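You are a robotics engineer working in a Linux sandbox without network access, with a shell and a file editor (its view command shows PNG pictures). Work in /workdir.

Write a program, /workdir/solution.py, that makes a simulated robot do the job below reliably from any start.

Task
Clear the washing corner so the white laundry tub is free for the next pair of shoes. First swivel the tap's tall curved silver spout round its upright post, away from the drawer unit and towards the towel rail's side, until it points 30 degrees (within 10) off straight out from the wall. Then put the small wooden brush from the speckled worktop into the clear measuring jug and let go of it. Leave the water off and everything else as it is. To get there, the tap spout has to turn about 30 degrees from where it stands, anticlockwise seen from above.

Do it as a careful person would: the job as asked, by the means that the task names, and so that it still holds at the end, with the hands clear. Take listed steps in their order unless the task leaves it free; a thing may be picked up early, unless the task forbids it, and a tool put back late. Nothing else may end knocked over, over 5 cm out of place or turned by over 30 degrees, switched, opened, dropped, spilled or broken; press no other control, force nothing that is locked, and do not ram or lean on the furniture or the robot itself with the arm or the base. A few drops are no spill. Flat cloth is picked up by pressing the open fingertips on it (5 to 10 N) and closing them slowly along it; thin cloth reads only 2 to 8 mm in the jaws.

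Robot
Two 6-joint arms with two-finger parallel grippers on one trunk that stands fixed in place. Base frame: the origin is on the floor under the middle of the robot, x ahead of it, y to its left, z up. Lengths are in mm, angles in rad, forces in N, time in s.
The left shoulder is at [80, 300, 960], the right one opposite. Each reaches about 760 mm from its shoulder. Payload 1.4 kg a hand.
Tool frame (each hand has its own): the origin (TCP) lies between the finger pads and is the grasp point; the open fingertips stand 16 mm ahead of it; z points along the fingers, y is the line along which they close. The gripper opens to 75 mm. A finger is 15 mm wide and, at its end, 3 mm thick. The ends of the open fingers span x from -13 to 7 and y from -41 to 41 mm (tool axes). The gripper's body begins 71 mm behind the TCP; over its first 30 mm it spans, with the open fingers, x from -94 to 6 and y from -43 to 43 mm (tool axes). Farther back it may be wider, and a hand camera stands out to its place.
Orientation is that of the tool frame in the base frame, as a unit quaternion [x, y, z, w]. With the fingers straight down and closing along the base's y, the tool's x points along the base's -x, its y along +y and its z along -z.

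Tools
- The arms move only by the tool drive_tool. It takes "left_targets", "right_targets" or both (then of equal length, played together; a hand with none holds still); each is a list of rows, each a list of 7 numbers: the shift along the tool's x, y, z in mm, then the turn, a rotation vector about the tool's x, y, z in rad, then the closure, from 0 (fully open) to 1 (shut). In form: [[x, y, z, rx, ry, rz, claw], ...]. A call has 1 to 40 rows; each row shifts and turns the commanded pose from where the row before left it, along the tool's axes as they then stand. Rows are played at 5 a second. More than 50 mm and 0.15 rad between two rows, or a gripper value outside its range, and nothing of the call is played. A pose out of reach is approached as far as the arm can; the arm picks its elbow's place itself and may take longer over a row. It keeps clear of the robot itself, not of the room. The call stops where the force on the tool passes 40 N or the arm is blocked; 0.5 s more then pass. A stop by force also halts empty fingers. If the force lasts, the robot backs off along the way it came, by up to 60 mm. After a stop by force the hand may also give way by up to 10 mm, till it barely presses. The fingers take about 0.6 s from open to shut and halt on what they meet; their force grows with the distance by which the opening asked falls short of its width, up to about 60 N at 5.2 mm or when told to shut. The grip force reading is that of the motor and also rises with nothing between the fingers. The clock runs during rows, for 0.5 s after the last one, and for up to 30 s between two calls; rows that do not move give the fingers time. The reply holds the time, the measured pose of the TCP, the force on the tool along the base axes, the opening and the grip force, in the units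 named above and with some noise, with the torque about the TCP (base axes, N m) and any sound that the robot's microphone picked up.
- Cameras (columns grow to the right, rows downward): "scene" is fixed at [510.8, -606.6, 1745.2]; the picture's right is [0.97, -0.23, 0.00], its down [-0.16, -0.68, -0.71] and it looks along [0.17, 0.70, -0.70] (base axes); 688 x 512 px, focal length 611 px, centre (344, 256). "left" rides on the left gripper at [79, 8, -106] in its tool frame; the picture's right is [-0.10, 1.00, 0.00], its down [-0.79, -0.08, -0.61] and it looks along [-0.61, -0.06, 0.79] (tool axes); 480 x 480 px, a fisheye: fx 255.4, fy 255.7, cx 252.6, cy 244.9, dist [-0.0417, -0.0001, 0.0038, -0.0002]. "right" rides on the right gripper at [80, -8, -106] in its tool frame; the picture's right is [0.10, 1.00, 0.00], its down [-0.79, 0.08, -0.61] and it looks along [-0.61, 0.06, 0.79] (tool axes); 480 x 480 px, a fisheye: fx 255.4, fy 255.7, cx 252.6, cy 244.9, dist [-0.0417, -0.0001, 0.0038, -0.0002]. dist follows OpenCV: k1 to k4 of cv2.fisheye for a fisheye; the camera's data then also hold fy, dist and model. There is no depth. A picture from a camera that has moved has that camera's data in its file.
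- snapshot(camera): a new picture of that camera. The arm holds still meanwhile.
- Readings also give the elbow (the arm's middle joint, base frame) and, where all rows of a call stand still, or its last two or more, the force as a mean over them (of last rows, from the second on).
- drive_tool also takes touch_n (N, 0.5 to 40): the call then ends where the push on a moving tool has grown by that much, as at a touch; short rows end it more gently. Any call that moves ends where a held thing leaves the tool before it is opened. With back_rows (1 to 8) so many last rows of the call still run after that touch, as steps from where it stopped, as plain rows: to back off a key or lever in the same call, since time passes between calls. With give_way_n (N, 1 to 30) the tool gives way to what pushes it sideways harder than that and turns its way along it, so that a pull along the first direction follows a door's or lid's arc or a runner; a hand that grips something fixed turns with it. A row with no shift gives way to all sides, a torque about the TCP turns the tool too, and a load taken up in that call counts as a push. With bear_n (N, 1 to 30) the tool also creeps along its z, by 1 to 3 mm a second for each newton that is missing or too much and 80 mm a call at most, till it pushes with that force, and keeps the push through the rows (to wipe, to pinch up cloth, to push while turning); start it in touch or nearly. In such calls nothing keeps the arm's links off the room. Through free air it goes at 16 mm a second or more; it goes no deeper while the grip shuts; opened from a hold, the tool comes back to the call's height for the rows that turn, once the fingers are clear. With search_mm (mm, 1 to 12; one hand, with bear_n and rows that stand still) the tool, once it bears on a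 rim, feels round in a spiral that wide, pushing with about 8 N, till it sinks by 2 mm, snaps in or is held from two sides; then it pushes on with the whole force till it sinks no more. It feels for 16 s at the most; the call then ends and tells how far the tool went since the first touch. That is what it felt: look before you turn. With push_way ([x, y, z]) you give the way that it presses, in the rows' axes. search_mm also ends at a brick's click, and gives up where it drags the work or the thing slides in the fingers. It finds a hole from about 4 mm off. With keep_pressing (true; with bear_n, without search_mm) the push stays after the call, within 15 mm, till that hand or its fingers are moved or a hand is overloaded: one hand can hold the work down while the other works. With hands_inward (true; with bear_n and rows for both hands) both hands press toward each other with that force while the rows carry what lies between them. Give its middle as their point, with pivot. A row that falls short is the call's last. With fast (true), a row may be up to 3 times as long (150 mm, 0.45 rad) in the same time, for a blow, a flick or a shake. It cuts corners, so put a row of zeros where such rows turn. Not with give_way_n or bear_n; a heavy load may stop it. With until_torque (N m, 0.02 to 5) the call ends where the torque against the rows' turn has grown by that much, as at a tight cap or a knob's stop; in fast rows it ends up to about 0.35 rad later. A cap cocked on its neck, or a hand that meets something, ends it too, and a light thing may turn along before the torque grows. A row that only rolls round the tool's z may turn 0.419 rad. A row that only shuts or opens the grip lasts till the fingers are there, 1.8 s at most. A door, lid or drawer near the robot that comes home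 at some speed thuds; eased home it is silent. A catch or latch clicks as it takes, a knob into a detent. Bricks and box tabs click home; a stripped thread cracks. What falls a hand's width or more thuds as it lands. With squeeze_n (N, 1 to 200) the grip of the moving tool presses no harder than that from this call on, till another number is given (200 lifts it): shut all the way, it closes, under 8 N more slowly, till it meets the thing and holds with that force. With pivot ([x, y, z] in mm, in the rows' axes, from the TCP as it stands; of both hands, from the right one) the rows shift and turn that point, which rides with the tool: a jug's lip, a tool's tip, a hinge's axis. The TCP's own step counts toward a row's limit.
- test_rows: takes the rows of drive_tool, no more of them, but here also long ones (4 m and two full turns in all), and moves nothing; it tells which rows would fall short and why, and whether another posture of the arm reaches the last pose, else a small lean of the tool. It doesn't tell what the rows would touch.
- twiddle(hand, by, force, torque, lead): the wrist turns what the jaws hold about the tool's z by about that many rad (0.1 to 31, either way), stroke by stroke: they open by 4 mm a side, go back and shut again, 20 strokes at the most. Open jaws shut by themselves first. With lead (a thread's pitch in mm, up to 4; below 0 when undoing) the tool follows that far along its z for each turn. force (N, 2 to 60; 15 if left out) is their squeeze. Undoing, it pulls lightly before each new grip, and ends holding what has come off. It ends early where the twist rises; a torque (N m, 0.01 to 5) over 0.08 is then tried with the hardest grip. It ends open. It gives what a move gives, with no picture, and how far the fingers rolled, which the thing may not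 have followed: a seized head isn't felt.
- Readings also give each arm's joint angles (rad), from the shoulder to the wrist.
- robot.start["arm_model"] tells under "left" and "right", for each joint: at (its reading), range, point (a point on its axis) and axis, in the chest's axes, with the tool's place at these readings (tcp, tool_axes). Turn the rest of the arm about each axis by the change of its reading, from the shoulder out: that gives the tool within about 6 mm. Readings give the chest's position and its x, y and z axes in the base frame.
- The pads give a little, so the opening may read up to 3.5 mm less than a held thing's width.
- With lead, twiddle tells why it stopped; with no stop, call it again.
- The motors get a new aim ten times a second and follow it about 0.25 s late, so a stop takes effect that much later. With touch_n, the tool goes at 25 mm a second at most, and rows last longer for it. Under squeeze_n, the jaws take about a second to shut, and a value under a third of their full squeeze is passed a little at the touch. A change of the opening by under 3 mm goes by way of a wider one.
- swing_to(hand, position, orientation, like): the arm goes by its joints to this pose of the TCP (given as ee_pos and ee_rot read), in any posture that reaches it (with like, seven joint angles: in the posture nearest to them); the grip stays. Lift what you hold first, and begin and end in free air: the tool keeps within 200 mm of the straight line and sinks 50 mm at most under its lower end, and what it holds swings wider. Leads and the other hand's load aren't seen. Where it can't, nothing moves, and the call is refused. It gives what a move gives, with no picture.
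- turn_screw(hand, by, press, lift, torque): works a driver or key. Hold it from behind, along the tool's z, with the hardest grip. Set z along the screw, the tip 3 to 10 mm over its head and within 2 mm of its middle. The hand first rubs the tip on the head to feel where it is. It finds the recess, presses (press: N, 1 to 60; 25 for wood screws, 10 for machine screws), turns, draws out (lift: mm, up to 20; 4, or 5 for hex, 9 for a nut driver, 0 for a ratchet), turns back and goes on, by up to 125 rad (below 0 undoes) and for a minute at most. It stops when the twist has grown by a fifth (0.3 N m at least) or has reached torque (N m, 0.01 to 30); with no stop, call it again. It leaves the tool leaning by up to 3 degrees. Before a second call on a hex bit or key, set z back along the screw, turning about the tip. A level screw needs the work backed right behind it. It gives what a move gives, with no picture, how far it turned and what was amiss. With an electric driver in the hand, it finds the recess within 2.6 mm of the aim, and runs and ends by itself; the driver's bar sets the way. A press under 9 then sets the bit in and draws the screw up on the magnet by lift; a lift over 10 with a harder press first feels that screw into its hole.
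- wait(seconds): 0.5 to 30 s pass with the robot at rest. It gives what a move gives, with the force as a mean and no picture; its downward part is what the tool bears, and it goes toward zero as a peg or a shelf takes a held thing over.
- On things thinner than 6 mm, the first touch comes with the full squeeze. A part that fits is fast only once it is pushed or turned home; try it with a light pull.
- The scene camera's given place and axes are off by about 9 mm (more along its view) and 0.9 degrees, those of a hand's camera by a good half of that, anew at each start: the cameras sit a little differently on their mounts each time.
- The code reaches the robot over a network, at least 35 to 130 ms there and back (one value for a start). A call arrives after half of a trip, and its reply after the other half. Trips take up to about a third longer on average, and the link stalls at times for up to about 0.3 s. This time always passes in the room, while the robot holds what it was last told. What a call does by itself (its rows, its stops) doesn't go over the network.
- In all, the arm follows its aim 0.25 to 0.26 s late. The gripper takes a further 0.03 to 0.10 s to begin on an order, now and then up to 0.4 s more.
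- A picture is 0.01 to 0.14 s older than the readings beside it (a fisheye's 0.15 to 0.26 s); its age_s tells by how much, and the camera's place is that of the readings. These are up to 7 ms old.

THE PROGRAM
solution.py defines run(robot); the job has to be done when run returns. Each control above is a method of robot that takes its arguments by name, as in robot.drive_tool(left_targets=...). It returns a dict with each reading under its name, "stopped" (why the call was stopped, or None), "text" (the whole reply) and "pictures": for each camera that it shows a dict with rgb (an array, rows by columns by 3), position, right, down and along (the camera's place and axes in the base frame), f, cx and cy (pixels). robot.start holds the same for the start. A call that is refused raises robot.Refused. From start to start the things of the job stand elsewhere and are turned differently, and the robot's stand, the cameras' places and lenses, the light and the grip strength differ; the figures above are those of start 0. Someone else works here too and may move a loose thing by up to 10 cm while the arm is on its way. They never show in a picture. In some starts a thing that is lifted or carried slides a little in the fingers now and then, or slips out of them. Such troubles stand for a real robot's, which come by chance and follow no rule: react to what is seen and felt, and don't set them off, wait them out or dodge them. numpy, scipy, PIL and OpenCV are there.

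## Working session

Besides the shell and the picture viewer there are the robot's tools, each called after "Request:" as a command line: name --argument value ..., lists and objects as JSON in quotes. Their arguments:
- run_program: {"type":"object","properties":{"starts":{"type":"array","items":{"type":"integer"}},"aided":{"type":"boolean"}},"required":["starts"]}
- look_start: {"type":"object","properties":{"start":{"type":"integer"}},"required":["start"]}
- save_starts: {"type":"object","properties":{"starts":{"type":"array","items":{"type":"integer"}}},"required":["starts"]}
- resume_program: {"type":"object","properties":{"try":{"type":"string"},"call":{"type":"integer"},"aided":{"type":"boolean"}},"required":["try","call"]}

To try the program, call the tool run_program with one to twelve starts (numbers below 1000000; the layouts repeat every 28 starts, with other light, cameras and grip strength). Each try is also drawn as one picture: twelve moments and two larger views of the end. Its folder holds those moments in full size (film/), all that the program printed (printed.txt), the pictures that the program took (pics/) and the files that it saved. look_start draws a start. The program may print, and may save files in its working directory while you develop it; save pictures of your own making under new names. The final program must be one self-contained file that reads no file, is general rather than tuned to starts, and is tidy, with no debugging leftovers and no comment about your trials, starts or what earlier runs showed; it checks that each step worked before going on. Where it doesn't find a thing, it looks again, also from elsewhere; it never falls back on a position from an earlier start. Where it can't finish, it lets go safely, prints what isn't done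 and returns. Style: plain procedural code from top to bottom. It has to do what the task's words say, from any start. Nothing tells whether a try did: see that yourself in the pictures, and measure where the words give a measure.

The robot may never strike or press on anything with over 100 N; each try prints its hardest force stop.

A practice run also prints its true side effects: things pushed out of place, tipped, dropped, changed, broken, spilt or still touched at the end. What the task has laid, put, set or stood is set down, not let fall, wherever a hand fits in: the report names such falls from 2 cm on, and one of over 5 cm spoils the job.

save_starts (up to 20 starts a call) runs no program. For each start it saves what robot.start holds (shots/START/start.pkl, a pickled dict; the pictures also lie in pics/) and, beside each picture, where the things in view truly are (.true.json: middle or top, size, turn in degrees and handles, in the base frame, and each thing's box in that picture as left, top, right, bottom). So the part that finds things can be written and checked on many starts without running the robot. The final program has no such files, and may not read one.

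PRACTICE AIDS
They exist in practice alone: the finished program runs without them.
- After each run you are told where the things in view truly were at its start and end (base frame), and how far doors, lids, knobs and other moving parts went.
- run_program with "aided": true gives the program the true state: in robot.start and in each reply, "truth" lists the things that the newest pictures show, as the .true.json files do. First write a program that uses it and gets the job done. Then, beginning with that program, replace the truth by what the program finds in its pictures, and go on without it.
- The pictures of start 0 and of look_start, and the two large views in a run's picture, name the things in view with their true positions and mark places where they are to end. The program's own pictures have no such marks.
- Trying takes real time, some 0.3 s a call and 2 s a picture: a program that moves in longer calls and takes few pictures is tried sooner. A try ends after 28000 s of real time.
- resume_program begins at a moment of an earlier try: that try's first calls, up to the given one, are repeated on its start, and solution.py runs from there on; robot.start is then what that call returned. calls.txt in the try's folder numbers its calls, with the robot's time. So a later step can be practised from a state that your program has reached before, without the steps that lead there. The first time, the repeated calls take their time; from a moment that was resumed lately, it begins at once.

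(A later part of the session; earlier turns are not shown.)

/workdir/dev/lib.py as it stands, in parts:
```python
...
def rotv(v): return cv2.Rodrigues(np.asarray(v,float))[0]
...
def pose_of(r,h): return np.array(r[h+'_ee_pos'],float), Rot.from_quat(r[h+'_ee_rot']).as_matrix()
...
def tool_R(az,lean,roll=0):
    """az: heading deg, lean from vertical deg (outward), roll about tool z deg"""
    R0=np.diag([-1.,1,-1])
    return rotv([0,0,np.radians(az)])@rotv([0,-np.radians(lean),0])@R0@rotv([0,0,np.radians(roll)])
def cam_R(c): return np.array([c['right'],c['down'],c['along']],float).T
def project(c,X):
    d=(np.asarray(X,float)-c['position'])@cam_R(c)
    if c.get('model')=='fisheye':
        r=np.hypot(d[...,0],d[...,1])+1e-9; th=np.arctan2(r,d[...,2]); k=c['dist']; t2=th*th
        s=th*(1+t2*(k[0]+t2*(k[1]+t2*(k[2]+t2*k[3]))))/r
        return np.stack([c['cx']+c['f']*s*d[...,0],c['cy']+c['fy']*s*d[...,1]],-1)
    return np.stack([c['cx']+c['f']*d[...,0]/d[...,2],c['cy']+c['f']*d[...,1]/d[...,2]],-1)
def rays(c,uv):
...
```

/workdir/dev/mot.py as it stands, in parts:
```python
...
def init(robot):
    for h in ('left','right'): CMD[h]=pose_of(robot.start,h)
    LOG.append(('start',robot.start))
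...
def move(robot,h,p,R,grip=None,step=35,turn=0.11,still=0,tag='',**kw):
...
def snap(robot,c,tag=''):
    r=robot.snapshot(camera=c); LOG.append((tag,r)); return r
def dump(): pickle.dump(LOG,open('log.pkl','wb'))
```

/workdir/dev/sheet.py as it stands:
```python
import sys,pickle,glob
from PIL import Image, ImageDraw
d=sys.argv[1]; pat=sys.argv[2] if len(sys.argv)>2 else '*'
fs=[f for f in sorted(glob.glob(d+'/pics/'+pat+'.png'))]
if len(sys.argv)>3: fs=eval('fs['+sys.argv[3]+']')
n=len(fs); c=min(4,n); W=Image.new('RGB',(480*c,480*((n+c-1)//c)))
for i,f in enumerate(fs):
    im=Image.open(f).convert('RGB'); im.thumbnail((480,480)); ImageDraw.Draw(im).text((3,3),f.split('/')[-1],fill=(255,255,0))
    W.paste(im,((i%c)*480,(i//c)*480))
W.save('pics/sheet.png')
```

View /workdir/pics/sheet.png

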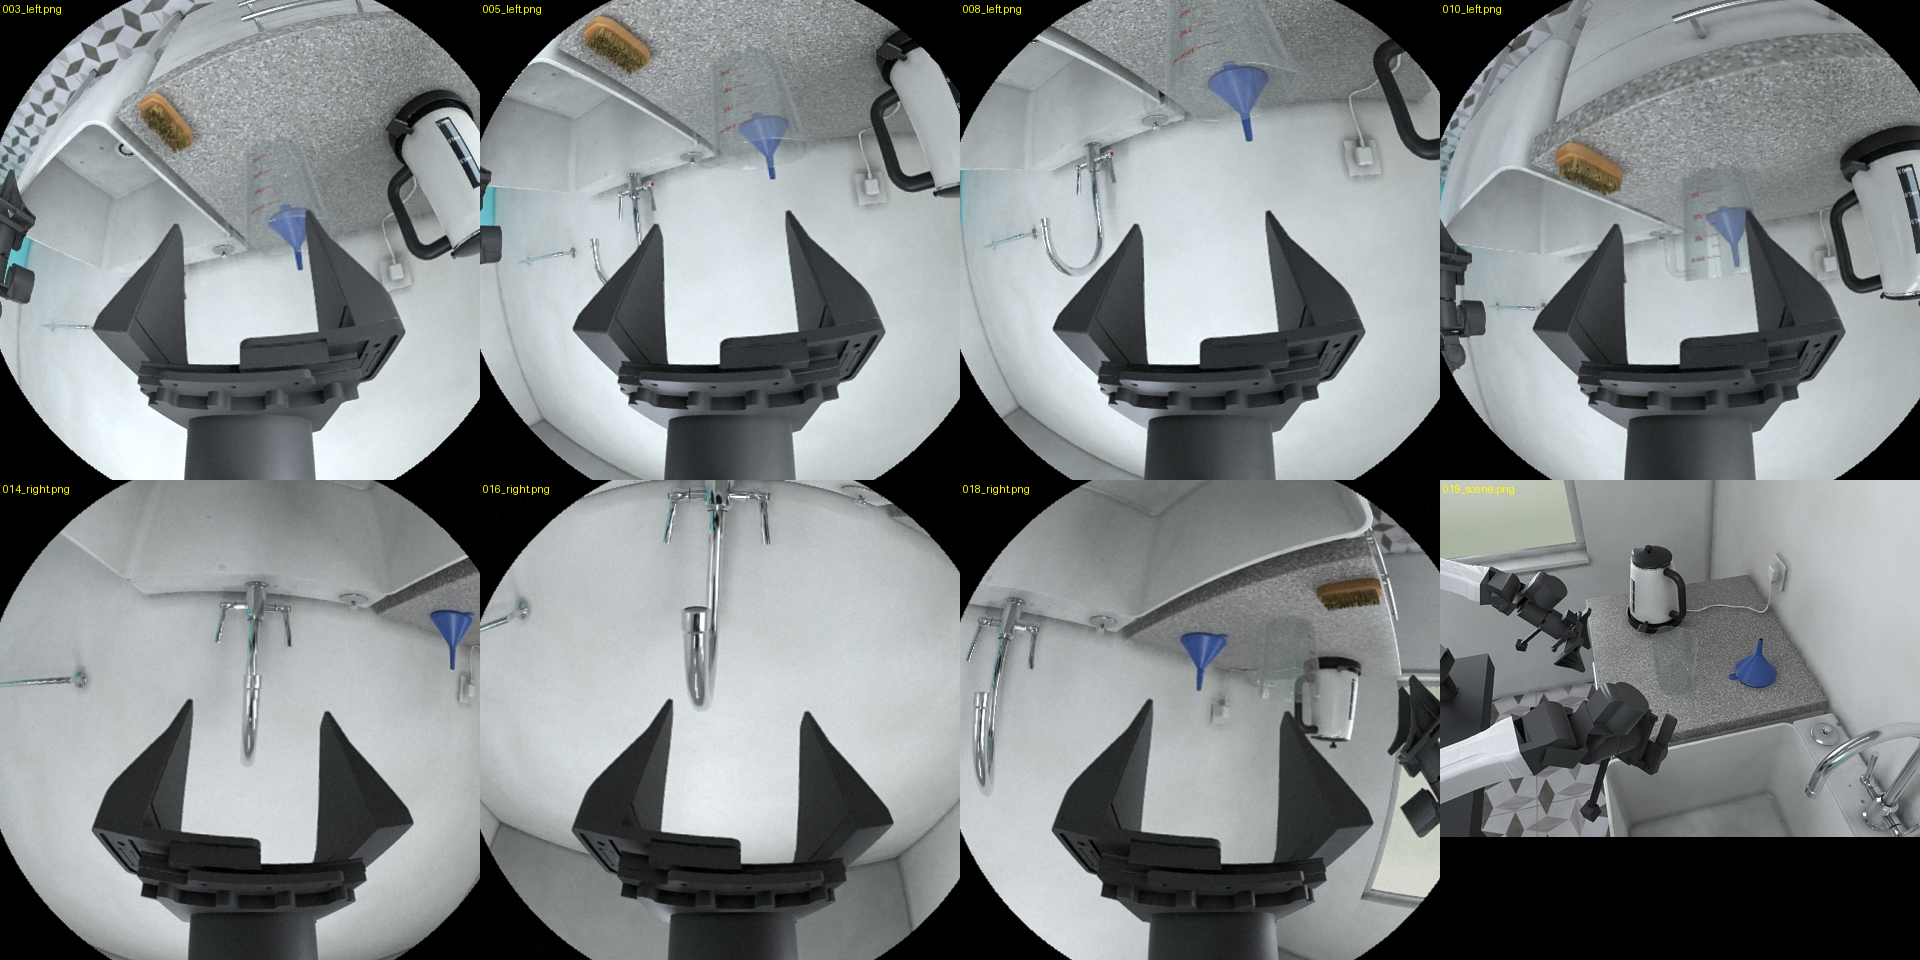

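```bash
cd /workdir; cat >> dev/mot.py <<'E'
def thing(r,n):
    t=[t for t in r.get('truth',[]) if t['name']==n]
    return t[0] if t else None
def show(r,*names):
    for n in names:
        t=thing(r,n)
        print('   ',n,t and {k:t[k] for k in t if k in('centre','yaw','tilt','now','foot_top_z','size')})
E
cat > dev/e2.py <<'E'
def run(robot):
    init(robot)
    tap=thing(robot.start,'tap spout'); piv=np.array(tap['pivot'])
    br=thing(robot.start,'suede brush'); jug=thing(robot.start,'measuring jug')
    r=move(robot,'right',[397,-300,1050],tool_R(0,10),tag='up')
    def at(th,side):
        a=np.radians(th); n=piv+[-190*np.cos(a),-190*np.sin(a),145]
        az=np.arctan2(n[1]+300,n[0]-60); R=tool_R(np.degrees(az),105)
        return n+R@[3,side,-8],R
    p,R=at(0,0)
    r=move(robot,'right',p-[90,0,20],R,tag='pre')
    r=snap(robot,'right')
    r=move(robot,'right',p,R,step=15,tag='in')
    r=snap(robot,'right'); show(r,'tap spout')
    for th in (0,10,20,25,30):
        p,R=at(th,-25)
        r=move(robot,'right',p,R,step=8,tag='push%d'%th); print(r['right_joint angles'])
        r=snap(robot,'right'); show(r,'tap spout')
    r=move(robot,'right',p+R@[0,15,-80],R,step=20,tag='out')
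    r=snap(robot,'right'); show(r,'tap spout')
    r=move(robot,'right',[450,-350,1080],tool_R(0,60),tag='back')
    c=np.array(br['centre']); g=c+[-36,0,4]
    r=move(robot,'left',[397,300,1000],tool_R(0,10),tag='up')
    R=tool_R(0,30)
    r=move(robot,'left',g+[-20,0,70],R,tag='pre')
    r=snap(robot,'left')
    r=move(robot,'left',g,R,step=10,tag='down')
    r=snap(robot,'left'); show(r,'suede brush')
    r=move(robot,'left',g,R,grip=1.0,still=8,squeeze_n=3,tag='close')
    r=snap(robot,'left'); show(r,'suede brush')
    for dz in (30,60,120):
        r=move(robot,'left',g+[0,0,dz],R,step=10,tag='lift')
        r=snap(robot,'scene'); show(r,'suede brush')
    r=snap(robot,'left')
    for sq in (2,1):
        r=move(robot,'left',g+[0,0,120],R,still=8,squeeze_n=sq,tag='sq')
        r=snap(robot,'scene'); show(r,'suede brush')
    r=snap(robot,'left')
    dump()
E
cat dev/lib.py dev/mot.py dev/e2.py > solution.py
```

```text
(no output)
```

Request:
run_program --starts '[31]' --aided true

```text
start 31: the program ran to its end; ended at 39 s after 37 calls; force stops 0; side effects: suede brush is still touched; picture: runs/004_start31/film.png
truly, at the start (base frame, mm): tap spout middle [917.0, -350.0, 1130.0], turned to 0.0 degrees (shut 0.0, open 60.0); suede brush middle [520.0, 20.0, 885.0], turned -180.0 degrees; measuring jug middle [627.0, 151.0, 942.0], turned 161.0 degrees; kettle switch middle [623.0, 319.0, 908.0], turned to 0.0 degrees (shut 0.0, open 14.0); kettle base middle [679.0, 416.0, 881.0], turned -60.0 degrees; kettle middle [695.0, 388.0, 984.0], turned -60.0 degrees; top drawer middle [692.0, 260.0, 744.0], slid to 0.0 (shut 0.0, open 445.0); kettle lid middle [681.0, 413.0, 1085.0], turned to -0.0 degrees (shut 0.0, open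 82.0); second drawer middle [692.0, 260.0, 609.0], slid to 0.0 (shut 0.0, open 445.0)
truly, at the end (base frame, mm): tap spout middle [923.0, -379.0, 1130.0], turned to 21.6 degrees (shut 0.0, open 60.0); suede brush middle [520.0, 22.0, 995.0], turned -178.0 degrees; measuring jug middle [627.0, 151.0, 942.0], turned 161.0 degrees; kettle switch middle [623.0, 319.0, 908.0], turned to 0.0 degrees (shut 0.0, open 14.0); top drawer middle [692.0, 260.0, 744.0], slid to 0.0 (shut 0.0, open 445.0); kettle middle [695.0, 388.0, 984.0], turned -60.0 degrees; funnel middle [888.0, 100.0, 932.0], turned -180.0 degrees; kettle lid middle [681.0, 413.0, 1085.0], turned to -0.0 degrees (shut 0.0, open 82.0)
truly, parts that move: tap spout turns from 0 (shut) to 60 (open) degrees: 0 at the start, 0 to 21.6 on the way, 21.6 at the end; kettle switch turns from 0 (shut) to 14 (open) degrees: 0 at the start, 0 to 0 on the way, 0 at the end; top drawer slides from 0 (shut) to 445 (open) mm: 0 at the start, 0 to 0 on the way, 0 at the end; kettle lid turns from 0 (shut) to 82 (open) degrees: -0 at the start, -0 to -0 on the way, -0 at the end; second drawer slides from 0 (shut) to 445 (open) mm: 0 at the start, 0 to 0 on the way, 0 at the end; hot tap turns from 0 (shut) to 85 (open) degrees: 0 at the start, 0 to 0 on the way, 0 at the end; cold tap turns from 0 (shut) to 85 (open) degrees: -0 at the start, -0 to -0 on the way, -0 at the end
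[-0.4 -2.4  1.3] F [-8.9, 1.5, -0.1] open 75.0 0.1 stop None []
[-0.202, 1.281, 0.0, 0.361, -0.377, 1.518, 0.016]
    tap spout {'centre': [922.0, -377.0, 1130.0], 'now': 20.3}
push30 right t 14.3 err [-4.7 20.8 -8.5] [0.3 0.9 2.1] F [-3.4, 0.9, 0.0] open 75.0 0.0 stop None []
[-0.206, 1.344, 0.0, 0.283, -0.3, 1.517, 0.016]
    tap spout {'centre': [922.0, -378.0, 1130.0], 'now': 21.1}
out right t 16.0 err [-5.6 10.2 -5.6] [0.2 0.5 1.1] F [10.2, -2.2, -0.8] open 75.0 0.0 stop None []
    tap spout {'centre': [923.0, -379.0, 1130.0], 'now': 21.6}
back right t 18.6 err [-7.6  6.7 -4.8] [0.  0.2 0.4] F [-2.8, -0.3, -4.0] open 75.0 0.2 stop None []
up left t 20.0 err [ 0.7  0.6 -5.4] [-0.1  0.9 -0.1] F [0.1, 0.8, -1.9] open 75.0 0.0 stop None []
pre left t 22.4 err [-2.9  1.7  4. ] [-0.4  0.2 -0.5] F [-8.0, 7.8, -4.2] open 75.0 0.0 stop None []
down left t 24.7 err [ 0.5 -1.3  7.6] [-0.5 -0.5  0.1] F [-3.1, 2.2, 1.4] open 75.0 0.0 stop None []
    suede brush {'centre': [520.0, 20.0, 885.0], 'size': [100.0, 34.0, 31.0], 'yaw': -180.0, 'tilt': 0, 'foot_top_z': [870.0, 901.0]}
close left t 29.9 err [-0.1 -0.7  2.8] [-0.3 -0.3  0.1] F [1.4, -1.8, 1.2] open 33.7 3.3 stop None []
    suede brush {'centre': [521.0, 20.0, 885.0], 'size': [100.0, 34.0, 31.0], 'yaw': 180.0, 'tilt': 0, 'foot_top_z': [870.0, 901.0]}
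lift left t 31.2 err [-2.8  1.5 -7.8] [0.5 0.9 0. ] F [-3.0, 2.2, -2.5] open 33.6 3.4 stop None []
    suede brush {'centre': [518.0, 23.0, 900.0], 'size': [100.0, 34.0, 31.0], 'yaw': -178.0, 'tilt': 9, 'foot_top_z': [877.0, 923.0]}
lift left t 32.4 err [-1.1  0.7 -4.6] [0.3 0.6 0.1] F [-5.3, 3.2, -2.7] open 33.6 2.8 stop None []
    suede brush {'centre': [520.0, 22.0, 931.0], 'size': [100.0, 34.0, 31.0], 'yaw': -178.0, 'tilt': 13, 'foot_top_z': [905.0, 957.0]}
lift left t 34.3 err [-0.9  1.   3.2] [-0.1  0.1  0.1] F [-7.5, 5.1, -4.7] open 33.5 2.9 stop None []
    suede brush {'centre': [520.0, 22.0, 998.0], 'size': [100.0, 34.0, 31.0], 'yaw': -178.0, 'tilt': 16, 'foot_top_z': [969.0, 1027.0]}
sq left t 36.8 err [-0.9  0.9  3.4] [-0.  -0.   0.1] F [-6.0, 3.9, -3.2] open 33.5 3.3 stop None []
    suede brush {'centre': [520.0, 22.0, 996.0], 'size': [100.0, 34.0, 31.0], 'yaw': -178.0, 'tilt': 19, 'foot_top_z': [965.0, 1027.0]}
sq left t 39.3 err [-1.   0.8  3.4] [-0.  -0.   0.1] F [-1.2, 2.2, -1.7] open 33.5 2.7 stop None []
    suede brush {'centre': [520.0, 22.0, 995.0], 'size': [100.0, 34.0, 31.0], 'yaw': -178.0, 'tilt': 21, 'foot_top_z': [963.0, 1028.0]}
```

```bash
cd /workdir; head -24 runs/004_start31/printed.txt; python3 dev/sheet.py runs/004_start31 '*t' '2:'
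```

```text
up right t 1.6 err [-0.1  0.  -3.8] [0.3 0.5 0.4] F [1.5, 0.8, -0.9] open 75.0 0.1 stop None []
pre right t 5.3 err [-3.2  3.2  1.8] [-0.3  0.2  0.2] F [-8.2, 2.1, 2.0] open 75.0 0.1 stop None []
in right t 7.4 err [-3.2  0.4  7.7] [-0.3 -0.8  0.4] F [-10.5, 1.1, -0.5] open 75.0 0.1 stop None []
    tap spout {'centre': [917.0, -350.0, 1130.0], 'now': 0.0}
push0 right t 8.8 err [-2.5  1.7  7.9] [-0.5 -0.6 -0.1] F [-7.3, 1.3, 0.1] open 75.0 0.0 stop None []
[-0.108, 1.009, 0.0, 0.904, -0.614, 1.532, 0.003]
    tap spout {'centre': [917.0, -350.0, 1130.0], 'now': 0.0}
push10 right t 10.6 err [-1.3  8.9  6.1] [-0.3 -0.4  1.2] F [-15.0, 3.6, -1.3] open 75.0 0.0 stop None []
[-0.145, 1.047, 0.0, 0.834, -0.581, 1.515, 0.01]
    tap spout {'centre': [918.0, -359.0, 1130.0], 'now': 6.4}
push20 right t 12.2 err [-1.4  9.5  7.1] [-0.2 -0.6  1.4] F [-15.5, 3.0, 0.4] open 75.0 0.1 stop None []
[-0.185, 1.143, 0.0, 0.648, -0.494, 1.517, 0.012]
    tap spout {'centre': [920.0, -371.0, 1130.0], 'now': 15.6}
push25 right t 13.5 err [-1.4  9.4 17.6] [-0.4 -2.4  1.3] F [-8.9, 1.5, -0.1] open 75.0 0.1 stop None []
[-0.202, 1.281, 0.0, 0.361, -0.377, 1.518, 0.016]
    tap spout {'centre': [922.0, -377.0, 1130.0], 'now': 20.3}
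push30 right t 14.3 err [-4.7 20.8 -8.5] [0.3 0.9 2.1] F [-3.4, 0.9, 0.0] open 75.0 0.0 stop None []
[-0.206, 1.344, 0.0, 0.283, -0.3, 1.517, 0.016]
    tap spout {'centre': [922.0, -378.0, 1130.0], 'now': 21.1}
out right t 16.0 err [-5.6 10.2 -5.6] [0.2 0.5 1.1] F [10.2, -2.2, -0.8] open 75.0 0.0 stop None []
    tap spout {'centre': [923.0, -379.0, 1130.0], 'now': 21.6}
back right t 18.6 err [-7.6  6.7 -4.8] [0.  0.2 0.4] F [-2.8, -0.3, -4.0] open 75.0 0.2 stop None []
up left t 20.0 err [ 0.7  0.6 -5.4] [-0.1  0.9 -0.1] F [0.1, 0.8, -1.9] open 75.0 0.0 stop None []
pre left t 22.4 err [-2.9  1.7  4. ] [-0.4  0.2 -0.5] F [-8.0, 7.8, -4.2] open 75.0 0.0 stop None []
```

View /workdir/pics/sheet.png

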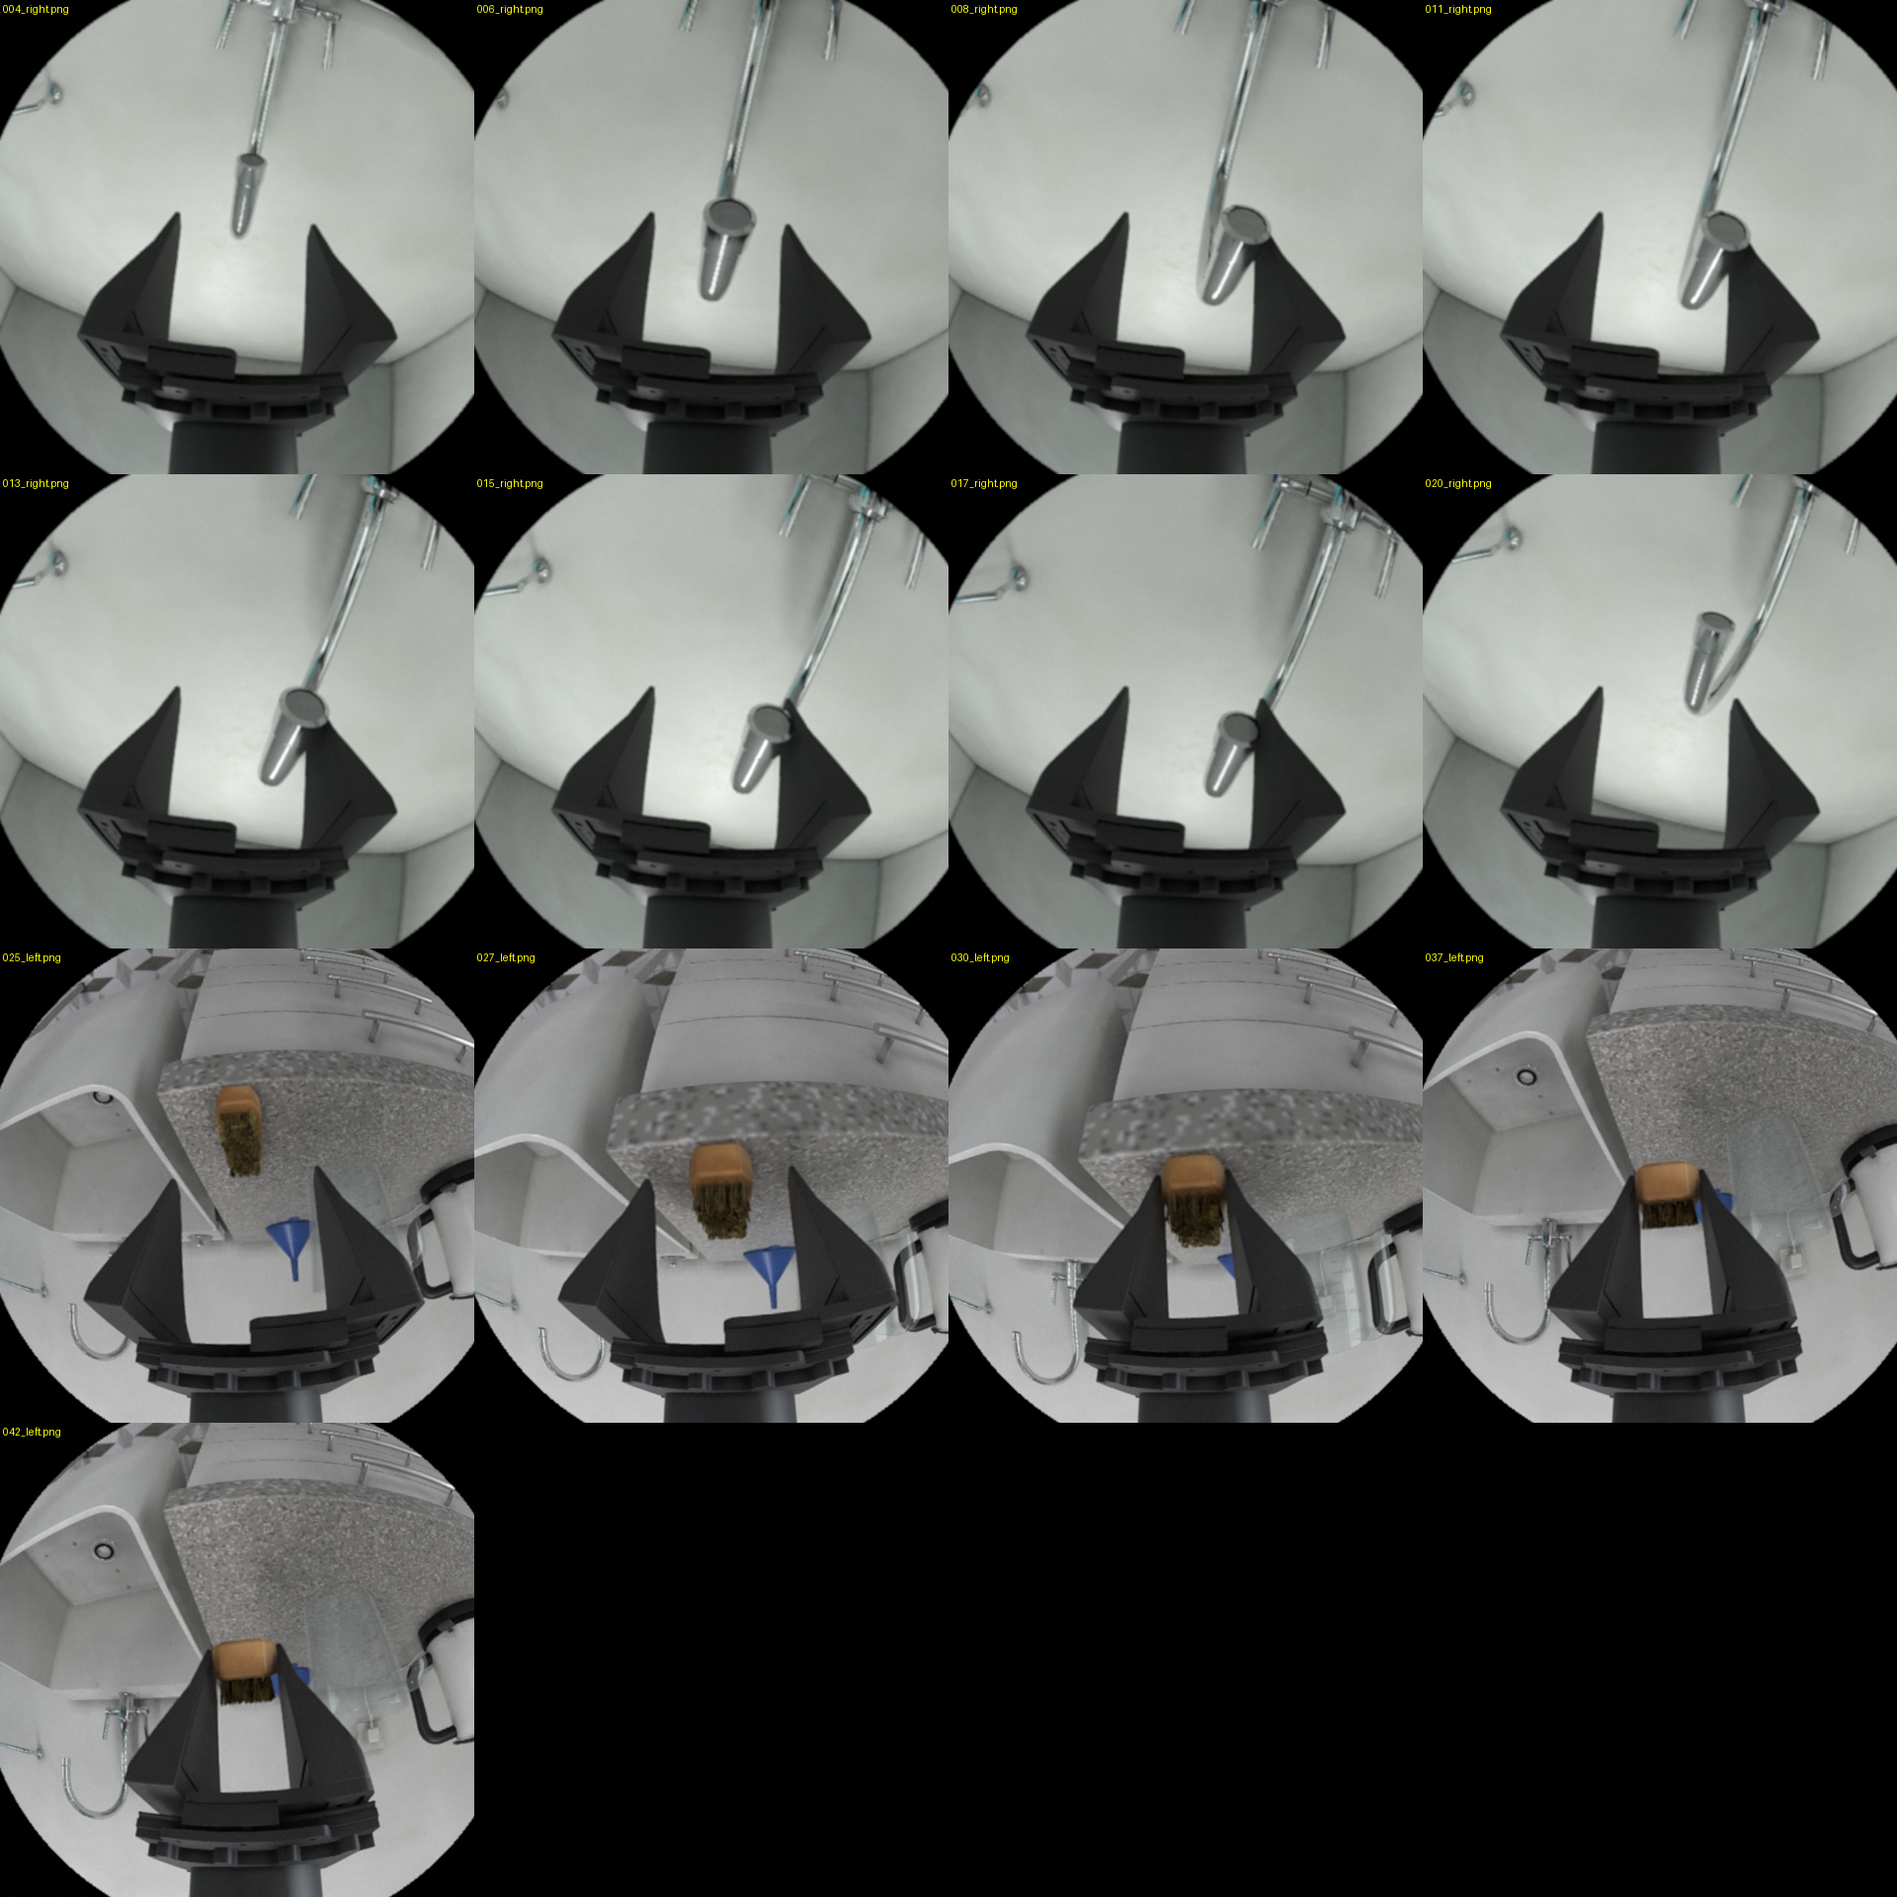

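```bash
cd /workdir; cat > dev/e3.py <<'E'
def run(robot):
    init(robot)
    br=thing(robot.start,'suede brush'); jug=thing(robot.start,'measuring jug')
    a=np.radians(jug['yaw']); J=np.array(jug['centre'])-14.4*np.array([np.cos(a),np.sin(a),0])
    c=np.array(br['centre']); g=c+[-36,0,4]
    r=move(robot,'left',[397,300,1000],tool_R(0,10),tag='up')
    R=tool_R(0,30)
    r=move(robot,'left',g+[-20,0,70],R,tag='pre')
    r=move(robot,'left',g,R,step=10,tag='down')
    r=move(robot,'left',g,R,grip=1.0,still=8,squeeze_n=1,tag='close')
    r=snap(robot,'left'); show(r,'suede brush')
    for dz in (30,60,90,120):
        r=move(robot,'left',g+[0,0,dz],R,step=8,tag='lift')
        r=snap(robot,'scene'); show(r,'suede brush')
    r=snap(robot,'left')
    az=np.degrees(np.arctan2(J[1]-300,J[0]-60))
    R2=tool_R(0,60)
    r=move(robot,'left',g+[0,0,130],R2,step=8,turn=0.05,tag='lean')
    r=snap(robot,'scene'); show(r,'suede brush')
    r=snap(robot,'left')
    r=move(robot,'left',g+[0,0,130],R2,still=5,squeeze_n=20,tag='firm')
    r=snap(robot,'scene'); show(r,'suede brush')
    R2=tool_R(az,60)
    r=move(robot,'left',g+[0,0,240],R2,step=20,tag='high')
    r=snap(robot,'left')
    r=move(robot,'left',[J[0],J[1],1130],R2,step=20,tag='over')
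    r=snap(robot,'left'); show(r,'suede brush')
    r=snap(robot,'scene')
    r=move(robot,'left',[J[0],J[1],1035],R2,step=10,tag='into')
    r=snap(robot,'left'); show(r,'suede brush')
    r=snap(robot,'scene')
    r=move(robot,'left',[J[0],J[1],1035],R2,grip=0.3,still=5,tag='open'); print(r['text'][-300:])
    r=move(robot,'left',[J[0]-30,J[1],1130],R2,tag='away')
    r=snap(robot,'left'); show(r,'suede brush')
    r=snap(robot,'scene')
    dump()
E
cat dev/lib.py dev/mot.py dev/e3.py > solution.py
```

```text
(no output)
```

Request:
run_program --starts '[0]' --aided true

```text
start 0: the program ran to its end; ended at 32 s after 31 calls; force stops 0; side effects: none; picture: runs/005_start0/film.png
truly, at the start (base frame, mm): tap spout middle [917.0, -300.0, 1130.0], turned to 0.0 degrees (shut 0.0, open 60.0); suede brush middle [520.0, 70.0, 885.0], turned -180.0 degrees; measuring jug middle [677.0, 159.0, 942.0], turned -77.0 degrees; kettle switch middle [623.0, 369.0, 908.0], turned to 0.0 degrees (shut 0.0, open 14.0); kettle base middle [679.0, 466.0, 881.0], turned -60.0 degrees; top drawer middle [692.0, 310.0, 744.0], slid to 0.0 (shut 0.0, open 445.0); kettle middle [695.0, 438.0, 984.0], turned -60.0 degrees; kettle lid middle [681.0, 463.0, 1085.0], turned to -0.0 degrees (shut 0.0, open 82.0); second drawer middle [692.0, 310.0, 609.0], slid to 0.0 (shut 0.0, open 445.0)
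truly, at the end (base frame, mm): tap spout middle [917.0, -300.0, 1130.0], turned to 0.0 degrees (shut 0.0, open 60.0); suede brush middle [661.0, 173.0, 905.0], turned -105.0 degrees; measuring jug middle [672.0, 157.0, 942.0], turned -72.0 degrees; kettle switch middle [623.0, 369.0, 908.0], turned to 0.0 degrees (shut 0.0, open 14.0); kettle lid middle [681.0, 463.0, 1085.0], turned to -0.0 degrees (shut 0.0, open 82.0); kettle middle [695.0, 438.0, 984.0], turned -60.0 degrees; funnel middle [888.0, 150.0, 932.0], turned -180.0 degrees; kettle base middle [679.0, 466.0, 881.0], turned -60.0 degrees; top drawer middle [692.0, 310.0, 744.0], slid to 0.0 (shut 0.0, open 445.0)
truly, parts that move: tap spout turns from 0 (shut) to 60 (open) degrees: 0 at the start, 0 to 0 on the way, 0 at the end; kettle switch turns from 0 (shut) to 14 (open) degrees: 0 at the start, 0 to 0 on the way, 0 at the end; top drawer slides from 0 (shut) to 445 (open) mm: 0 at the start, 0 to 0 on the way, 0 at the end; kettle lid turns from 0 (shut) to 82 (open) degrees: -0 at the start, -0 to -0 on the way, -0 at the end; second drawer slides from 0 (shut) to 445 (open) mm: 0 at the start, 0 to 0 on the way, 0 at the end
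: [100.0, 34.0, 31.0], 'yaw': -180.0, 'tilt': 10, 'foot_top_z': [872.0, 921.0]}
lift left t 13.8 err [ -3.6   1.2 -10. ] [ 0.8  1.3 -0. ] F [-4.3, 4.3, -3.2] open 33.6 3.1 stop None []
    suede brush {'centre': [518.0, 73.0, 926.0], 'size': [100.0, 34.0, 31.0], 'yaw': -180.0, 'tilt': 12, 'foot_top_z': [900.0, 952.0]}
lift left t 15.2 err [-3.4  0.2 -9.2] [ 0.7  1.  -0. ] F [-1.8, 1.7, -3.1] open 33.6 3.0 stop None []
    suede brush {'centre': [518.0, 72.0, 957.0], 'size': [100.0, 34.0, 31.0], 'yaw': -180.0, 'tilt': 12, 'foot_top_z': [931.0, 983.0]}
lift left t 16.6 err [-2.2  0.6  1.1] [ 0.  -0.1  0. ] F [-5.0, 3.5, -3.4] open 33.6 3.0 stop None []
    suede brush {'centre': [519.0, 72.0, 998.0], 'size': [100.0, 34.0, 31.0], 'yaw': 180.0, 'tilt': 11, 'foot_top_z': [973.0, 1023.0]}
lean left t 19.5 err [-2.2  0.1 -8.5] [ 0.6  1.6 -0.2] F [3.4, -2.6, 0.9] open 33.6 3.5 stop None []
    suede brush {'centre': [520.0, 71.0, 1016.0], 'size': [100.0, 34.0, 31.0], 'yaw': 179.0, 'tilt': 17, 'foot_top_z': [986.0, 1046.0]}
firm left t 21.4 err [-2.   0.4 -8. ] [ 0.6  1.4 -0.3] F [2.0, -1.9, -0.1] open 32.9 17.3 stop None []
    suede brush {'centre': [520.0, 71.0, 1017.0], 'size': [100.0, 34.0, 31.0], 'yaw': 179.0, 'tilt': 17, 'foot_top_z': [987.0, 1047.0]}
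high left t 23.3 err [ -1.1   0.5 -14.8] [0.5 1.2 0.1] F [-4.0, 2.0, -6.8] open 32.9 17.4 stop None []
over left t 26.1 err [-26.9 -14.6  -0.4] [-0.1  0.1  0.1] F [-6.8, 1.8, -3.8] open 32.9 17.0 stop None []
    suede brush {'centre': [683.0, 149.0, 1135.0], 'size': [100.0, 34.0, 31.0], 'yaw': 168.0, 'tilt': 17, 'foot_top_z': [1105.0, 1165.0]}
into left t 29.0 err [-27.3 -14.7 -11.9] [0.4 1.6 0. ] F [10.8, -3.0, 2.0] open 32.9 17.7 stop None []
    suede brush {'centre': [683.0, 149.0, 1027.0], 'size': [100.0, 34.0, 31.0], 'yaw': 168.0, 'tilt': 15, 'foot_top_z': [998.0, 1055.0]}
open left t 31.1 err [-26.8 -15.3 -10.7] [0.4 1.4 0.2] F [5.1, -1.8, 0.5] open 52.0 0.0 stop None []
ng: 75.0
right_grip_force: 0.0
right_joint angles: [-0.003, 0.468, 0.0, 1.628, 1.047, 1.564, -0.003]
right_elbow: [198.9, -300.1, 1196.0]
left joints allow a turn about the tool's z of: [2.094, -1.92]
chest position: [-0.0, -0.0, 959.9]
chest axes: [[1.0, 0.0, 0.0], [0.0, 1.0, 0.0], [0.0, 0.0, 1.0]]
away left t 32.2 err [-22.6 -13.1  -8.7] [ 0.2  0.6 -0.3] F [-3.4, 1.0, -4.1] open 52.0 0.0 stop None []
    suede brush {'centre': [661.0, 173.0, 905.0], 'size': [100.0, 34.0, 31.0], 'yaw': -105.0, 'tilt': 93, 'foot_top_z': [867.0, 943.0]}
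```

```bash
cd /workdir
cat > dev/truecam.py <<'E'
import sys,json; sys.path.insert(0,'/workdir/dev')
from lib import *
import itertools
S=np.array(list(itertools.product([-.5,.5],repeat=3)))
def corners(t): return np.array(t['centre'])+(S*t['size'])@rotv([0,0,np.radians(t['yaw'])]).T
def moved(c,x):
    c=dict(c); R=rotv(x[:3])@cam_R(c); c['right'],c['down'],c['along']=R.T; c['position']=np.array(c['position'])+x[3:6]; return c
def truecam(c,things,sp=10):
    T=[t for t in things if 'size' in t and 'box' in t and t['tilt']==0]
    def res(x):
        cc=moved(c,x); out=[]
        for t in T:
            uv=project(cc,corners(t)); out+=list(np.r_[uv.min(0),uv.max(0)]-t['box'])
        return np.r_[out,x[3:]/sp*0.5,x[:3]]
    s=least_squares(res,np.zeros(6),loss='soft_l1')
    return moved(c,s.x),s.x,s.fun[:-6],[t['name'] for t in T]
if __name__=='__main__':
    np.set_printoptions(precision=1,suppress=True,linewidth=200)
    for s in range(3):
        st=pickle.load(open(f'shots/{s}/start.pkl','rb'))
        for k in('scene','left'):
            c,x,f,n=truecam(st['pictures'][k],json.load(open(f'shots/{s}/pics/000_{k}.true.json'))['things'])
            print(s,k,np.degrees(x[:3]),x[3:],f,n)
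E
python3 dev/truecam.py
```

```text
0 scene [-0.5  1.9 -0.9] [  8.7 -42.8  63.3] [  0.8  -5.1  -0.8  -1.5 -17.2  -3.2  12.4  19.6 -16.1 -17.8  10.1  15.5 -25.7   1.5  16.5  28.8] ['suede brush', 'measuring jug', 'kettle base', 'kettle']
0 left [ 4.8  2.1 -2.8] [ 14.6 -15.7  18.6] [ -0.9   0.    3.7   0.3   0.2 -32.4  72.6   0.2 -62.6 -32.6   1.2  24.7  -0.3   0.4 -19.1   0.7] ['suede brush', 'measuring jug', 'kettle base', 'kettle']
1 scene [ 1.2  3.9 -5.5] [-0.1 -0.1  0.1] [  2.7  -1.1  12.5   3.3  -8.6  -5.3  -0.8   3.7 -21.7 -11.5   1.5  13.7 -32.5  -5.3   7.2  19.2] ['suede brush', 'measuring jug', 'kettle base', 'kettle']
1 left [ 1.1 -2.1  1.4] [0. 0. 0.] [ -4.6   3.2  24.5   1.   15.9 -16.7  32.1  -0.5 -90.9 -16.8   1.8  27.3 -34.3  14.9 -46.9  -1.3] ['suede brush', 'measuring jug', 'kettle base', 'kettle']
2 scene [-9.5  3.1  2. ] [  1.7 -35.8 330.2] [  2.6  -1.9  -2.8  -2.8  -5.3  -0.8  10.4  10.7  -2.3 -16.2  10.1   5.9  -3.9   0.7  13.2  14.7] ['suede brush', 'measuring jug', 'kettle base', 'kettle']
2 left [ 0.1 -3.9 -2.7] [  5.3  -7.4 -20. ] [ -3.4   0.8   3.6  -0.6  29.9 -10.8  44.8   0.1 -90.5 -30.1  16.8  18.6 -20.9   0.4 -19.2   5. ] ['suede brush', 'measuring jug', 'kettle base', 'kettle']
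```

```bash
cd /workdir; cat > dev/manh.py <<'E'
import sys,json; sys.path.insert(0,'/workdir/dev')
from lib import *
def hand_mask(c,pose):
    p,R=pose
    m=np.zeros(c['rgb'].shape[:2],np.uint8)
    for s in (-1,1):
        pts=np.array([[12,30*s,22],[-20,30*s,22],[12,48*s,22],[-20,48*s,22],[14,62*s,-45],[-50,62*s,-45],[14,25*s,-70],[14,55*s,-75],[-60,25*s,-70]],float)
        cv2.fillConvexPoly(m,cv2.convexHull(project(c,p+pts@R.T).astype(np.int32)),1)
    pts=np.array([[14,y,z] for y in(-50,50) for z in (-58,-95)]+[[-10,y,-160] for y in (-40,40)],float)
    cv2.fillConvexPoly(m,cv2.convexHull(project(c,p+pts@R.T).astype(np.int32)),1)
    return m
def segments(c,mask=None):
    g=cv2.cvtColor(c['rgb'],cv2.COLOR_RGB2GRAY)
    g=np.clip(g*(170/np.percentile(g,70)),0,255).astype(np.uint8)
    L=cv2.createLineSegmentDetector(cv2.LSD_REFINE_STD,0.8,0.6,1.0).detect(g)[0].reshape(-1,2,2)
    ln=np.linalg.norm(L[:,0]-L[:,1],axis=1); ok=ln>14
    bad=cv2.dilate((cv2.GaussianBlur(g,(0,0),2)<14).astype(np.uint8),np.ones((13,13),np.uint8))
    if mask is not None: bad|=mask
    mid=np.clip(L.mean(1).astype(int),0,np.array(g.shape[::-1])-1)
    ok&=bad[mid[:,1],mid[:,0]]==0
    return L[ok],ln[ok]
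def manhattan(c,mask=None,prior=0.07):
    L,ln=segments(c,mask)
    a,b=rays(c,L[:,0]),rays(c,L[:,1]); n=np.cross(a,b); n/=np.linalg.norm(n,axis=1)[:,None]
    m=(a+b); m/=np.linalg.norm(m,axis=1)[:,None]
    sig=np.hypot(0.5/ln,0.008)
    def err(w):
        E=rotv(w).T
        return (n@E)/np.sqrt(np.maximum(1-(m@E)**2,0.05))
    g=np.radians(np.arange(-8,8.1,1.0)); W=np.stack(np.meshgrid(g,g,g),-1).reshape(-1,3)
    Es=Rot.from_rotvec(W).as_matrix().transpose(0,2,1)
    e=np.abs(n@Es)/np.sqrt(np.maximum(1-(m@Es)**2,0.05))
    sc=(np.exp(-0.5*(e.min(2)/np.hypot(sig,0.012))**2)*ln).sum(1)-20*(W**2).sum(1)/prior**2
    w=W[sc.argmax()]
    for it in range(8):
        e=err(w); k=np.abs(e).argmin(1); i=np.arange(len(k)); r=e[i,k]
        J=np.stack([(err(w+d*1e-4)[i,k]-r)/1e-4 for d in np.eye(3)],1)
        wt=1/sig**2/(1+(r/sig/1.5)**2)**2
        H=J.T@(J*wt[:,None])+np.eye(3)/prior**2
        w=w-np.linalg.solve(H,J.T@(wt*r)+w/prior**2)
    return w,np.sqrt(np.diag(np.linalg.inv(H))),L,k,np.abs(r/sig)<2
def draw(c,L,k,inl,mask=None):
    im=c['rgb'].copy()
    if mask is not None: im[mask>0]=im[mask>0]//2+np.array([60,60,0],np.uint8)
    for s,kk,i in zip(L,k,inl):
        cv2.line(im,tuple(s[0].astype(int)),tuple(s[1].astype(int)),[(255,0,0),(0,200,0),(0,0,255)][kk] if i else (255,255,0),1)
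    return im
def sheet(ims,fn='pics/sheet.png',cols=4):
    h=max(i.shape[0] for i in ims); w=max(i.shape[1] for i in ims); n=len(ims); cols=min(cols,n)
    W=np.zeros((h*((n+cols-1)//cols),w*cols,3),np.uint8)
    for i,im in enumerate(ims):
        if im.ndim==2: im=np.dstack([im]*3)
        W[(i//cols)*h:(i//cols)*h+im.shape[0],(i%cols)*w:(i%cols)*w+im.shape[1]]=im
    cv2.imwrite('/workdir/'+fn,W[...,::-1])
if __name__=='__main__':
    np.set_printoptions(precision=1,suppress=True,linewidth=200)
    for s in range(12):
        st=pickle.load(open(f'shots/{s}/start.pkl','rb')); o=[]
        for k in('scene','left','right'):
            c=st['pictures'][k]
            w,sd,*_=manhattan(c,None if k=='scene' else hand_mask(c,pose_of(st,k)))
            o+=[k,np.degrees(w),np.degrees(sd)]
        print(s,*o)
    ims=[]
    for f in ['003_start0','004_start31','005_start0']:
      for tag,r in pickle.load(open(f'runs/{f}/log.pkl','rb')):
        for k,c in r['pictures'].items():
            if k=='scene': continue
            mk=hand_mask(c,pose_of(r,k)); w,sd,L,kk,inl=manhattan(c,mk)
            print(f,tag,k,np.array(r[k+'_ee_pos']),np.degrees(w),np.degrees(sd),'tool',np.degrees(w)@pose_of(r,k)[1]); 
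            if f[:3]=='003': ims.append(draw(c,L,kk,inl,mk))
    sheet(ims[1:9])
E
python3 dev/manh.py
```

```text
0 scene [-0.7  0.9 -0.3] [0.2 0.2 0.1] left [ 0.9  0.2 -3.1] [0.2 0.1 0.2] right [-0.7 -2.4 -1.8] [0.2 0.1 0.2]
1 scene [-0.7  0.2  0.6] [0.2 0.2 0.1] left [-0.  -1.5  2.3] [0.2 0.1 0.2] right [-0.1  0.  -1.7] [0.2 0.2 0.2]
2 scene [-0.3  0.1 -0.2] [0.3 0.2 0.2] left [ 0.2 -0.6  0.4] [0.2 0.1 0.2] right [1.  0.1 2.8] [0.2 0.2 0.2]
3 scene [-0.2 -0.  -0.2] [0.2 0.2 0.1] left [ 0.3 -0.3  1. ] [0.2 0.2 0.2] right [-0.2  1.7  2.4] [0.2 0.2 0.2]
4 scene [-0.5 -0.3  0.6] [0.2 0.2 0.1] left [-0.5  1.2  1.5] [0.2 0.2 0.2] right [ 1.1  3.4 -0.9] [0.2 0.1 0.2]
5 scene [0.1 0.1 0. ] [0.2 0.1 0.1] left [ 0.8  0.6 -0.8] [0.2 0.1 0.2] right [ 0.2 -1.7  1.2] [0.2 0.2 0.2]
6 scene [ 0.9 -0.1  0.1] [0.2 0.2 0.1] left [ 0.9  0.9 -2.7] [0.2 0.1 0.2] right [ 0.4  0.9 -6.5] [0.2 0.1 0.2]
7 scene [-0.8  0.   0.2] [0.2 0.2 0.1] left [ 0.2 -2.1  2.5] [0.2 0.2 0.2] right [ 1.2 -0.1 -1.1] [0.2 0.2 0.2]
8 scene [0.8 0.1 0.4] [0.2 0.1 0.1] left [-1.4  0.5 -2.2] [0.2 0.1 0.2] right [-0.8 -2.  -2.9] [0.3 0.2 0.2]
9 scene [0.5 0.6 0.8] [0.2 0.2 0.1] left [ 0.8 -1.5  0.9] [0.2 0.1 0.2] right [ 1.   1.7 -1.1] [0.2 0.2 0.2]
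10 scene [ 0.5 -0.  -0.2] [0.2 0.1 0.1] left [ 0.2 -0.9  0.3] [0.2 0.2 0.2] right [ 2.  -1.6  0.9] [0.2 0.2 0.2]
11 scene [-0.7 -0.1  0.2] [0.2 0.2 0.1] left [-0.4 -2.5 -1.7] [0.2 0.2 0.2] right [-0.6  0.9  3.5] [0.2 0.1 0.2]
003_start0 start right [ 396.3 -300.2  884.2] [-0.7 -2.4 -1.8] [0.2 0.1 0.2] tool [ 0.7 -2.4  1.7]
003_start0 start left [397.4 300.2 884.9] [ 0.9  0.2 -3.1] [0.2 0.1 0.2] tool [-0.9  0.2  3.1]Traceback (most recent call last):
  File "/workdir/dev/manh.py", line 69, in <module>
    mk=hand_mask(c,pose_of(r,k)); w,sd,L,kk,inl=manhattan(c,mk)
                   ~~~~~~~^^^^^
  File "/workdir/dev/lib.py", line 9, in pose_of
    def pose_of(r,h): return np.array(r[h+'_ee_pos'],float), Rot.from_quat(r[h+'_ee_rot']).as_matrix()
                                      ~^^^^^^^^^^^^^
KeyError: 'left_ee_pos'
```

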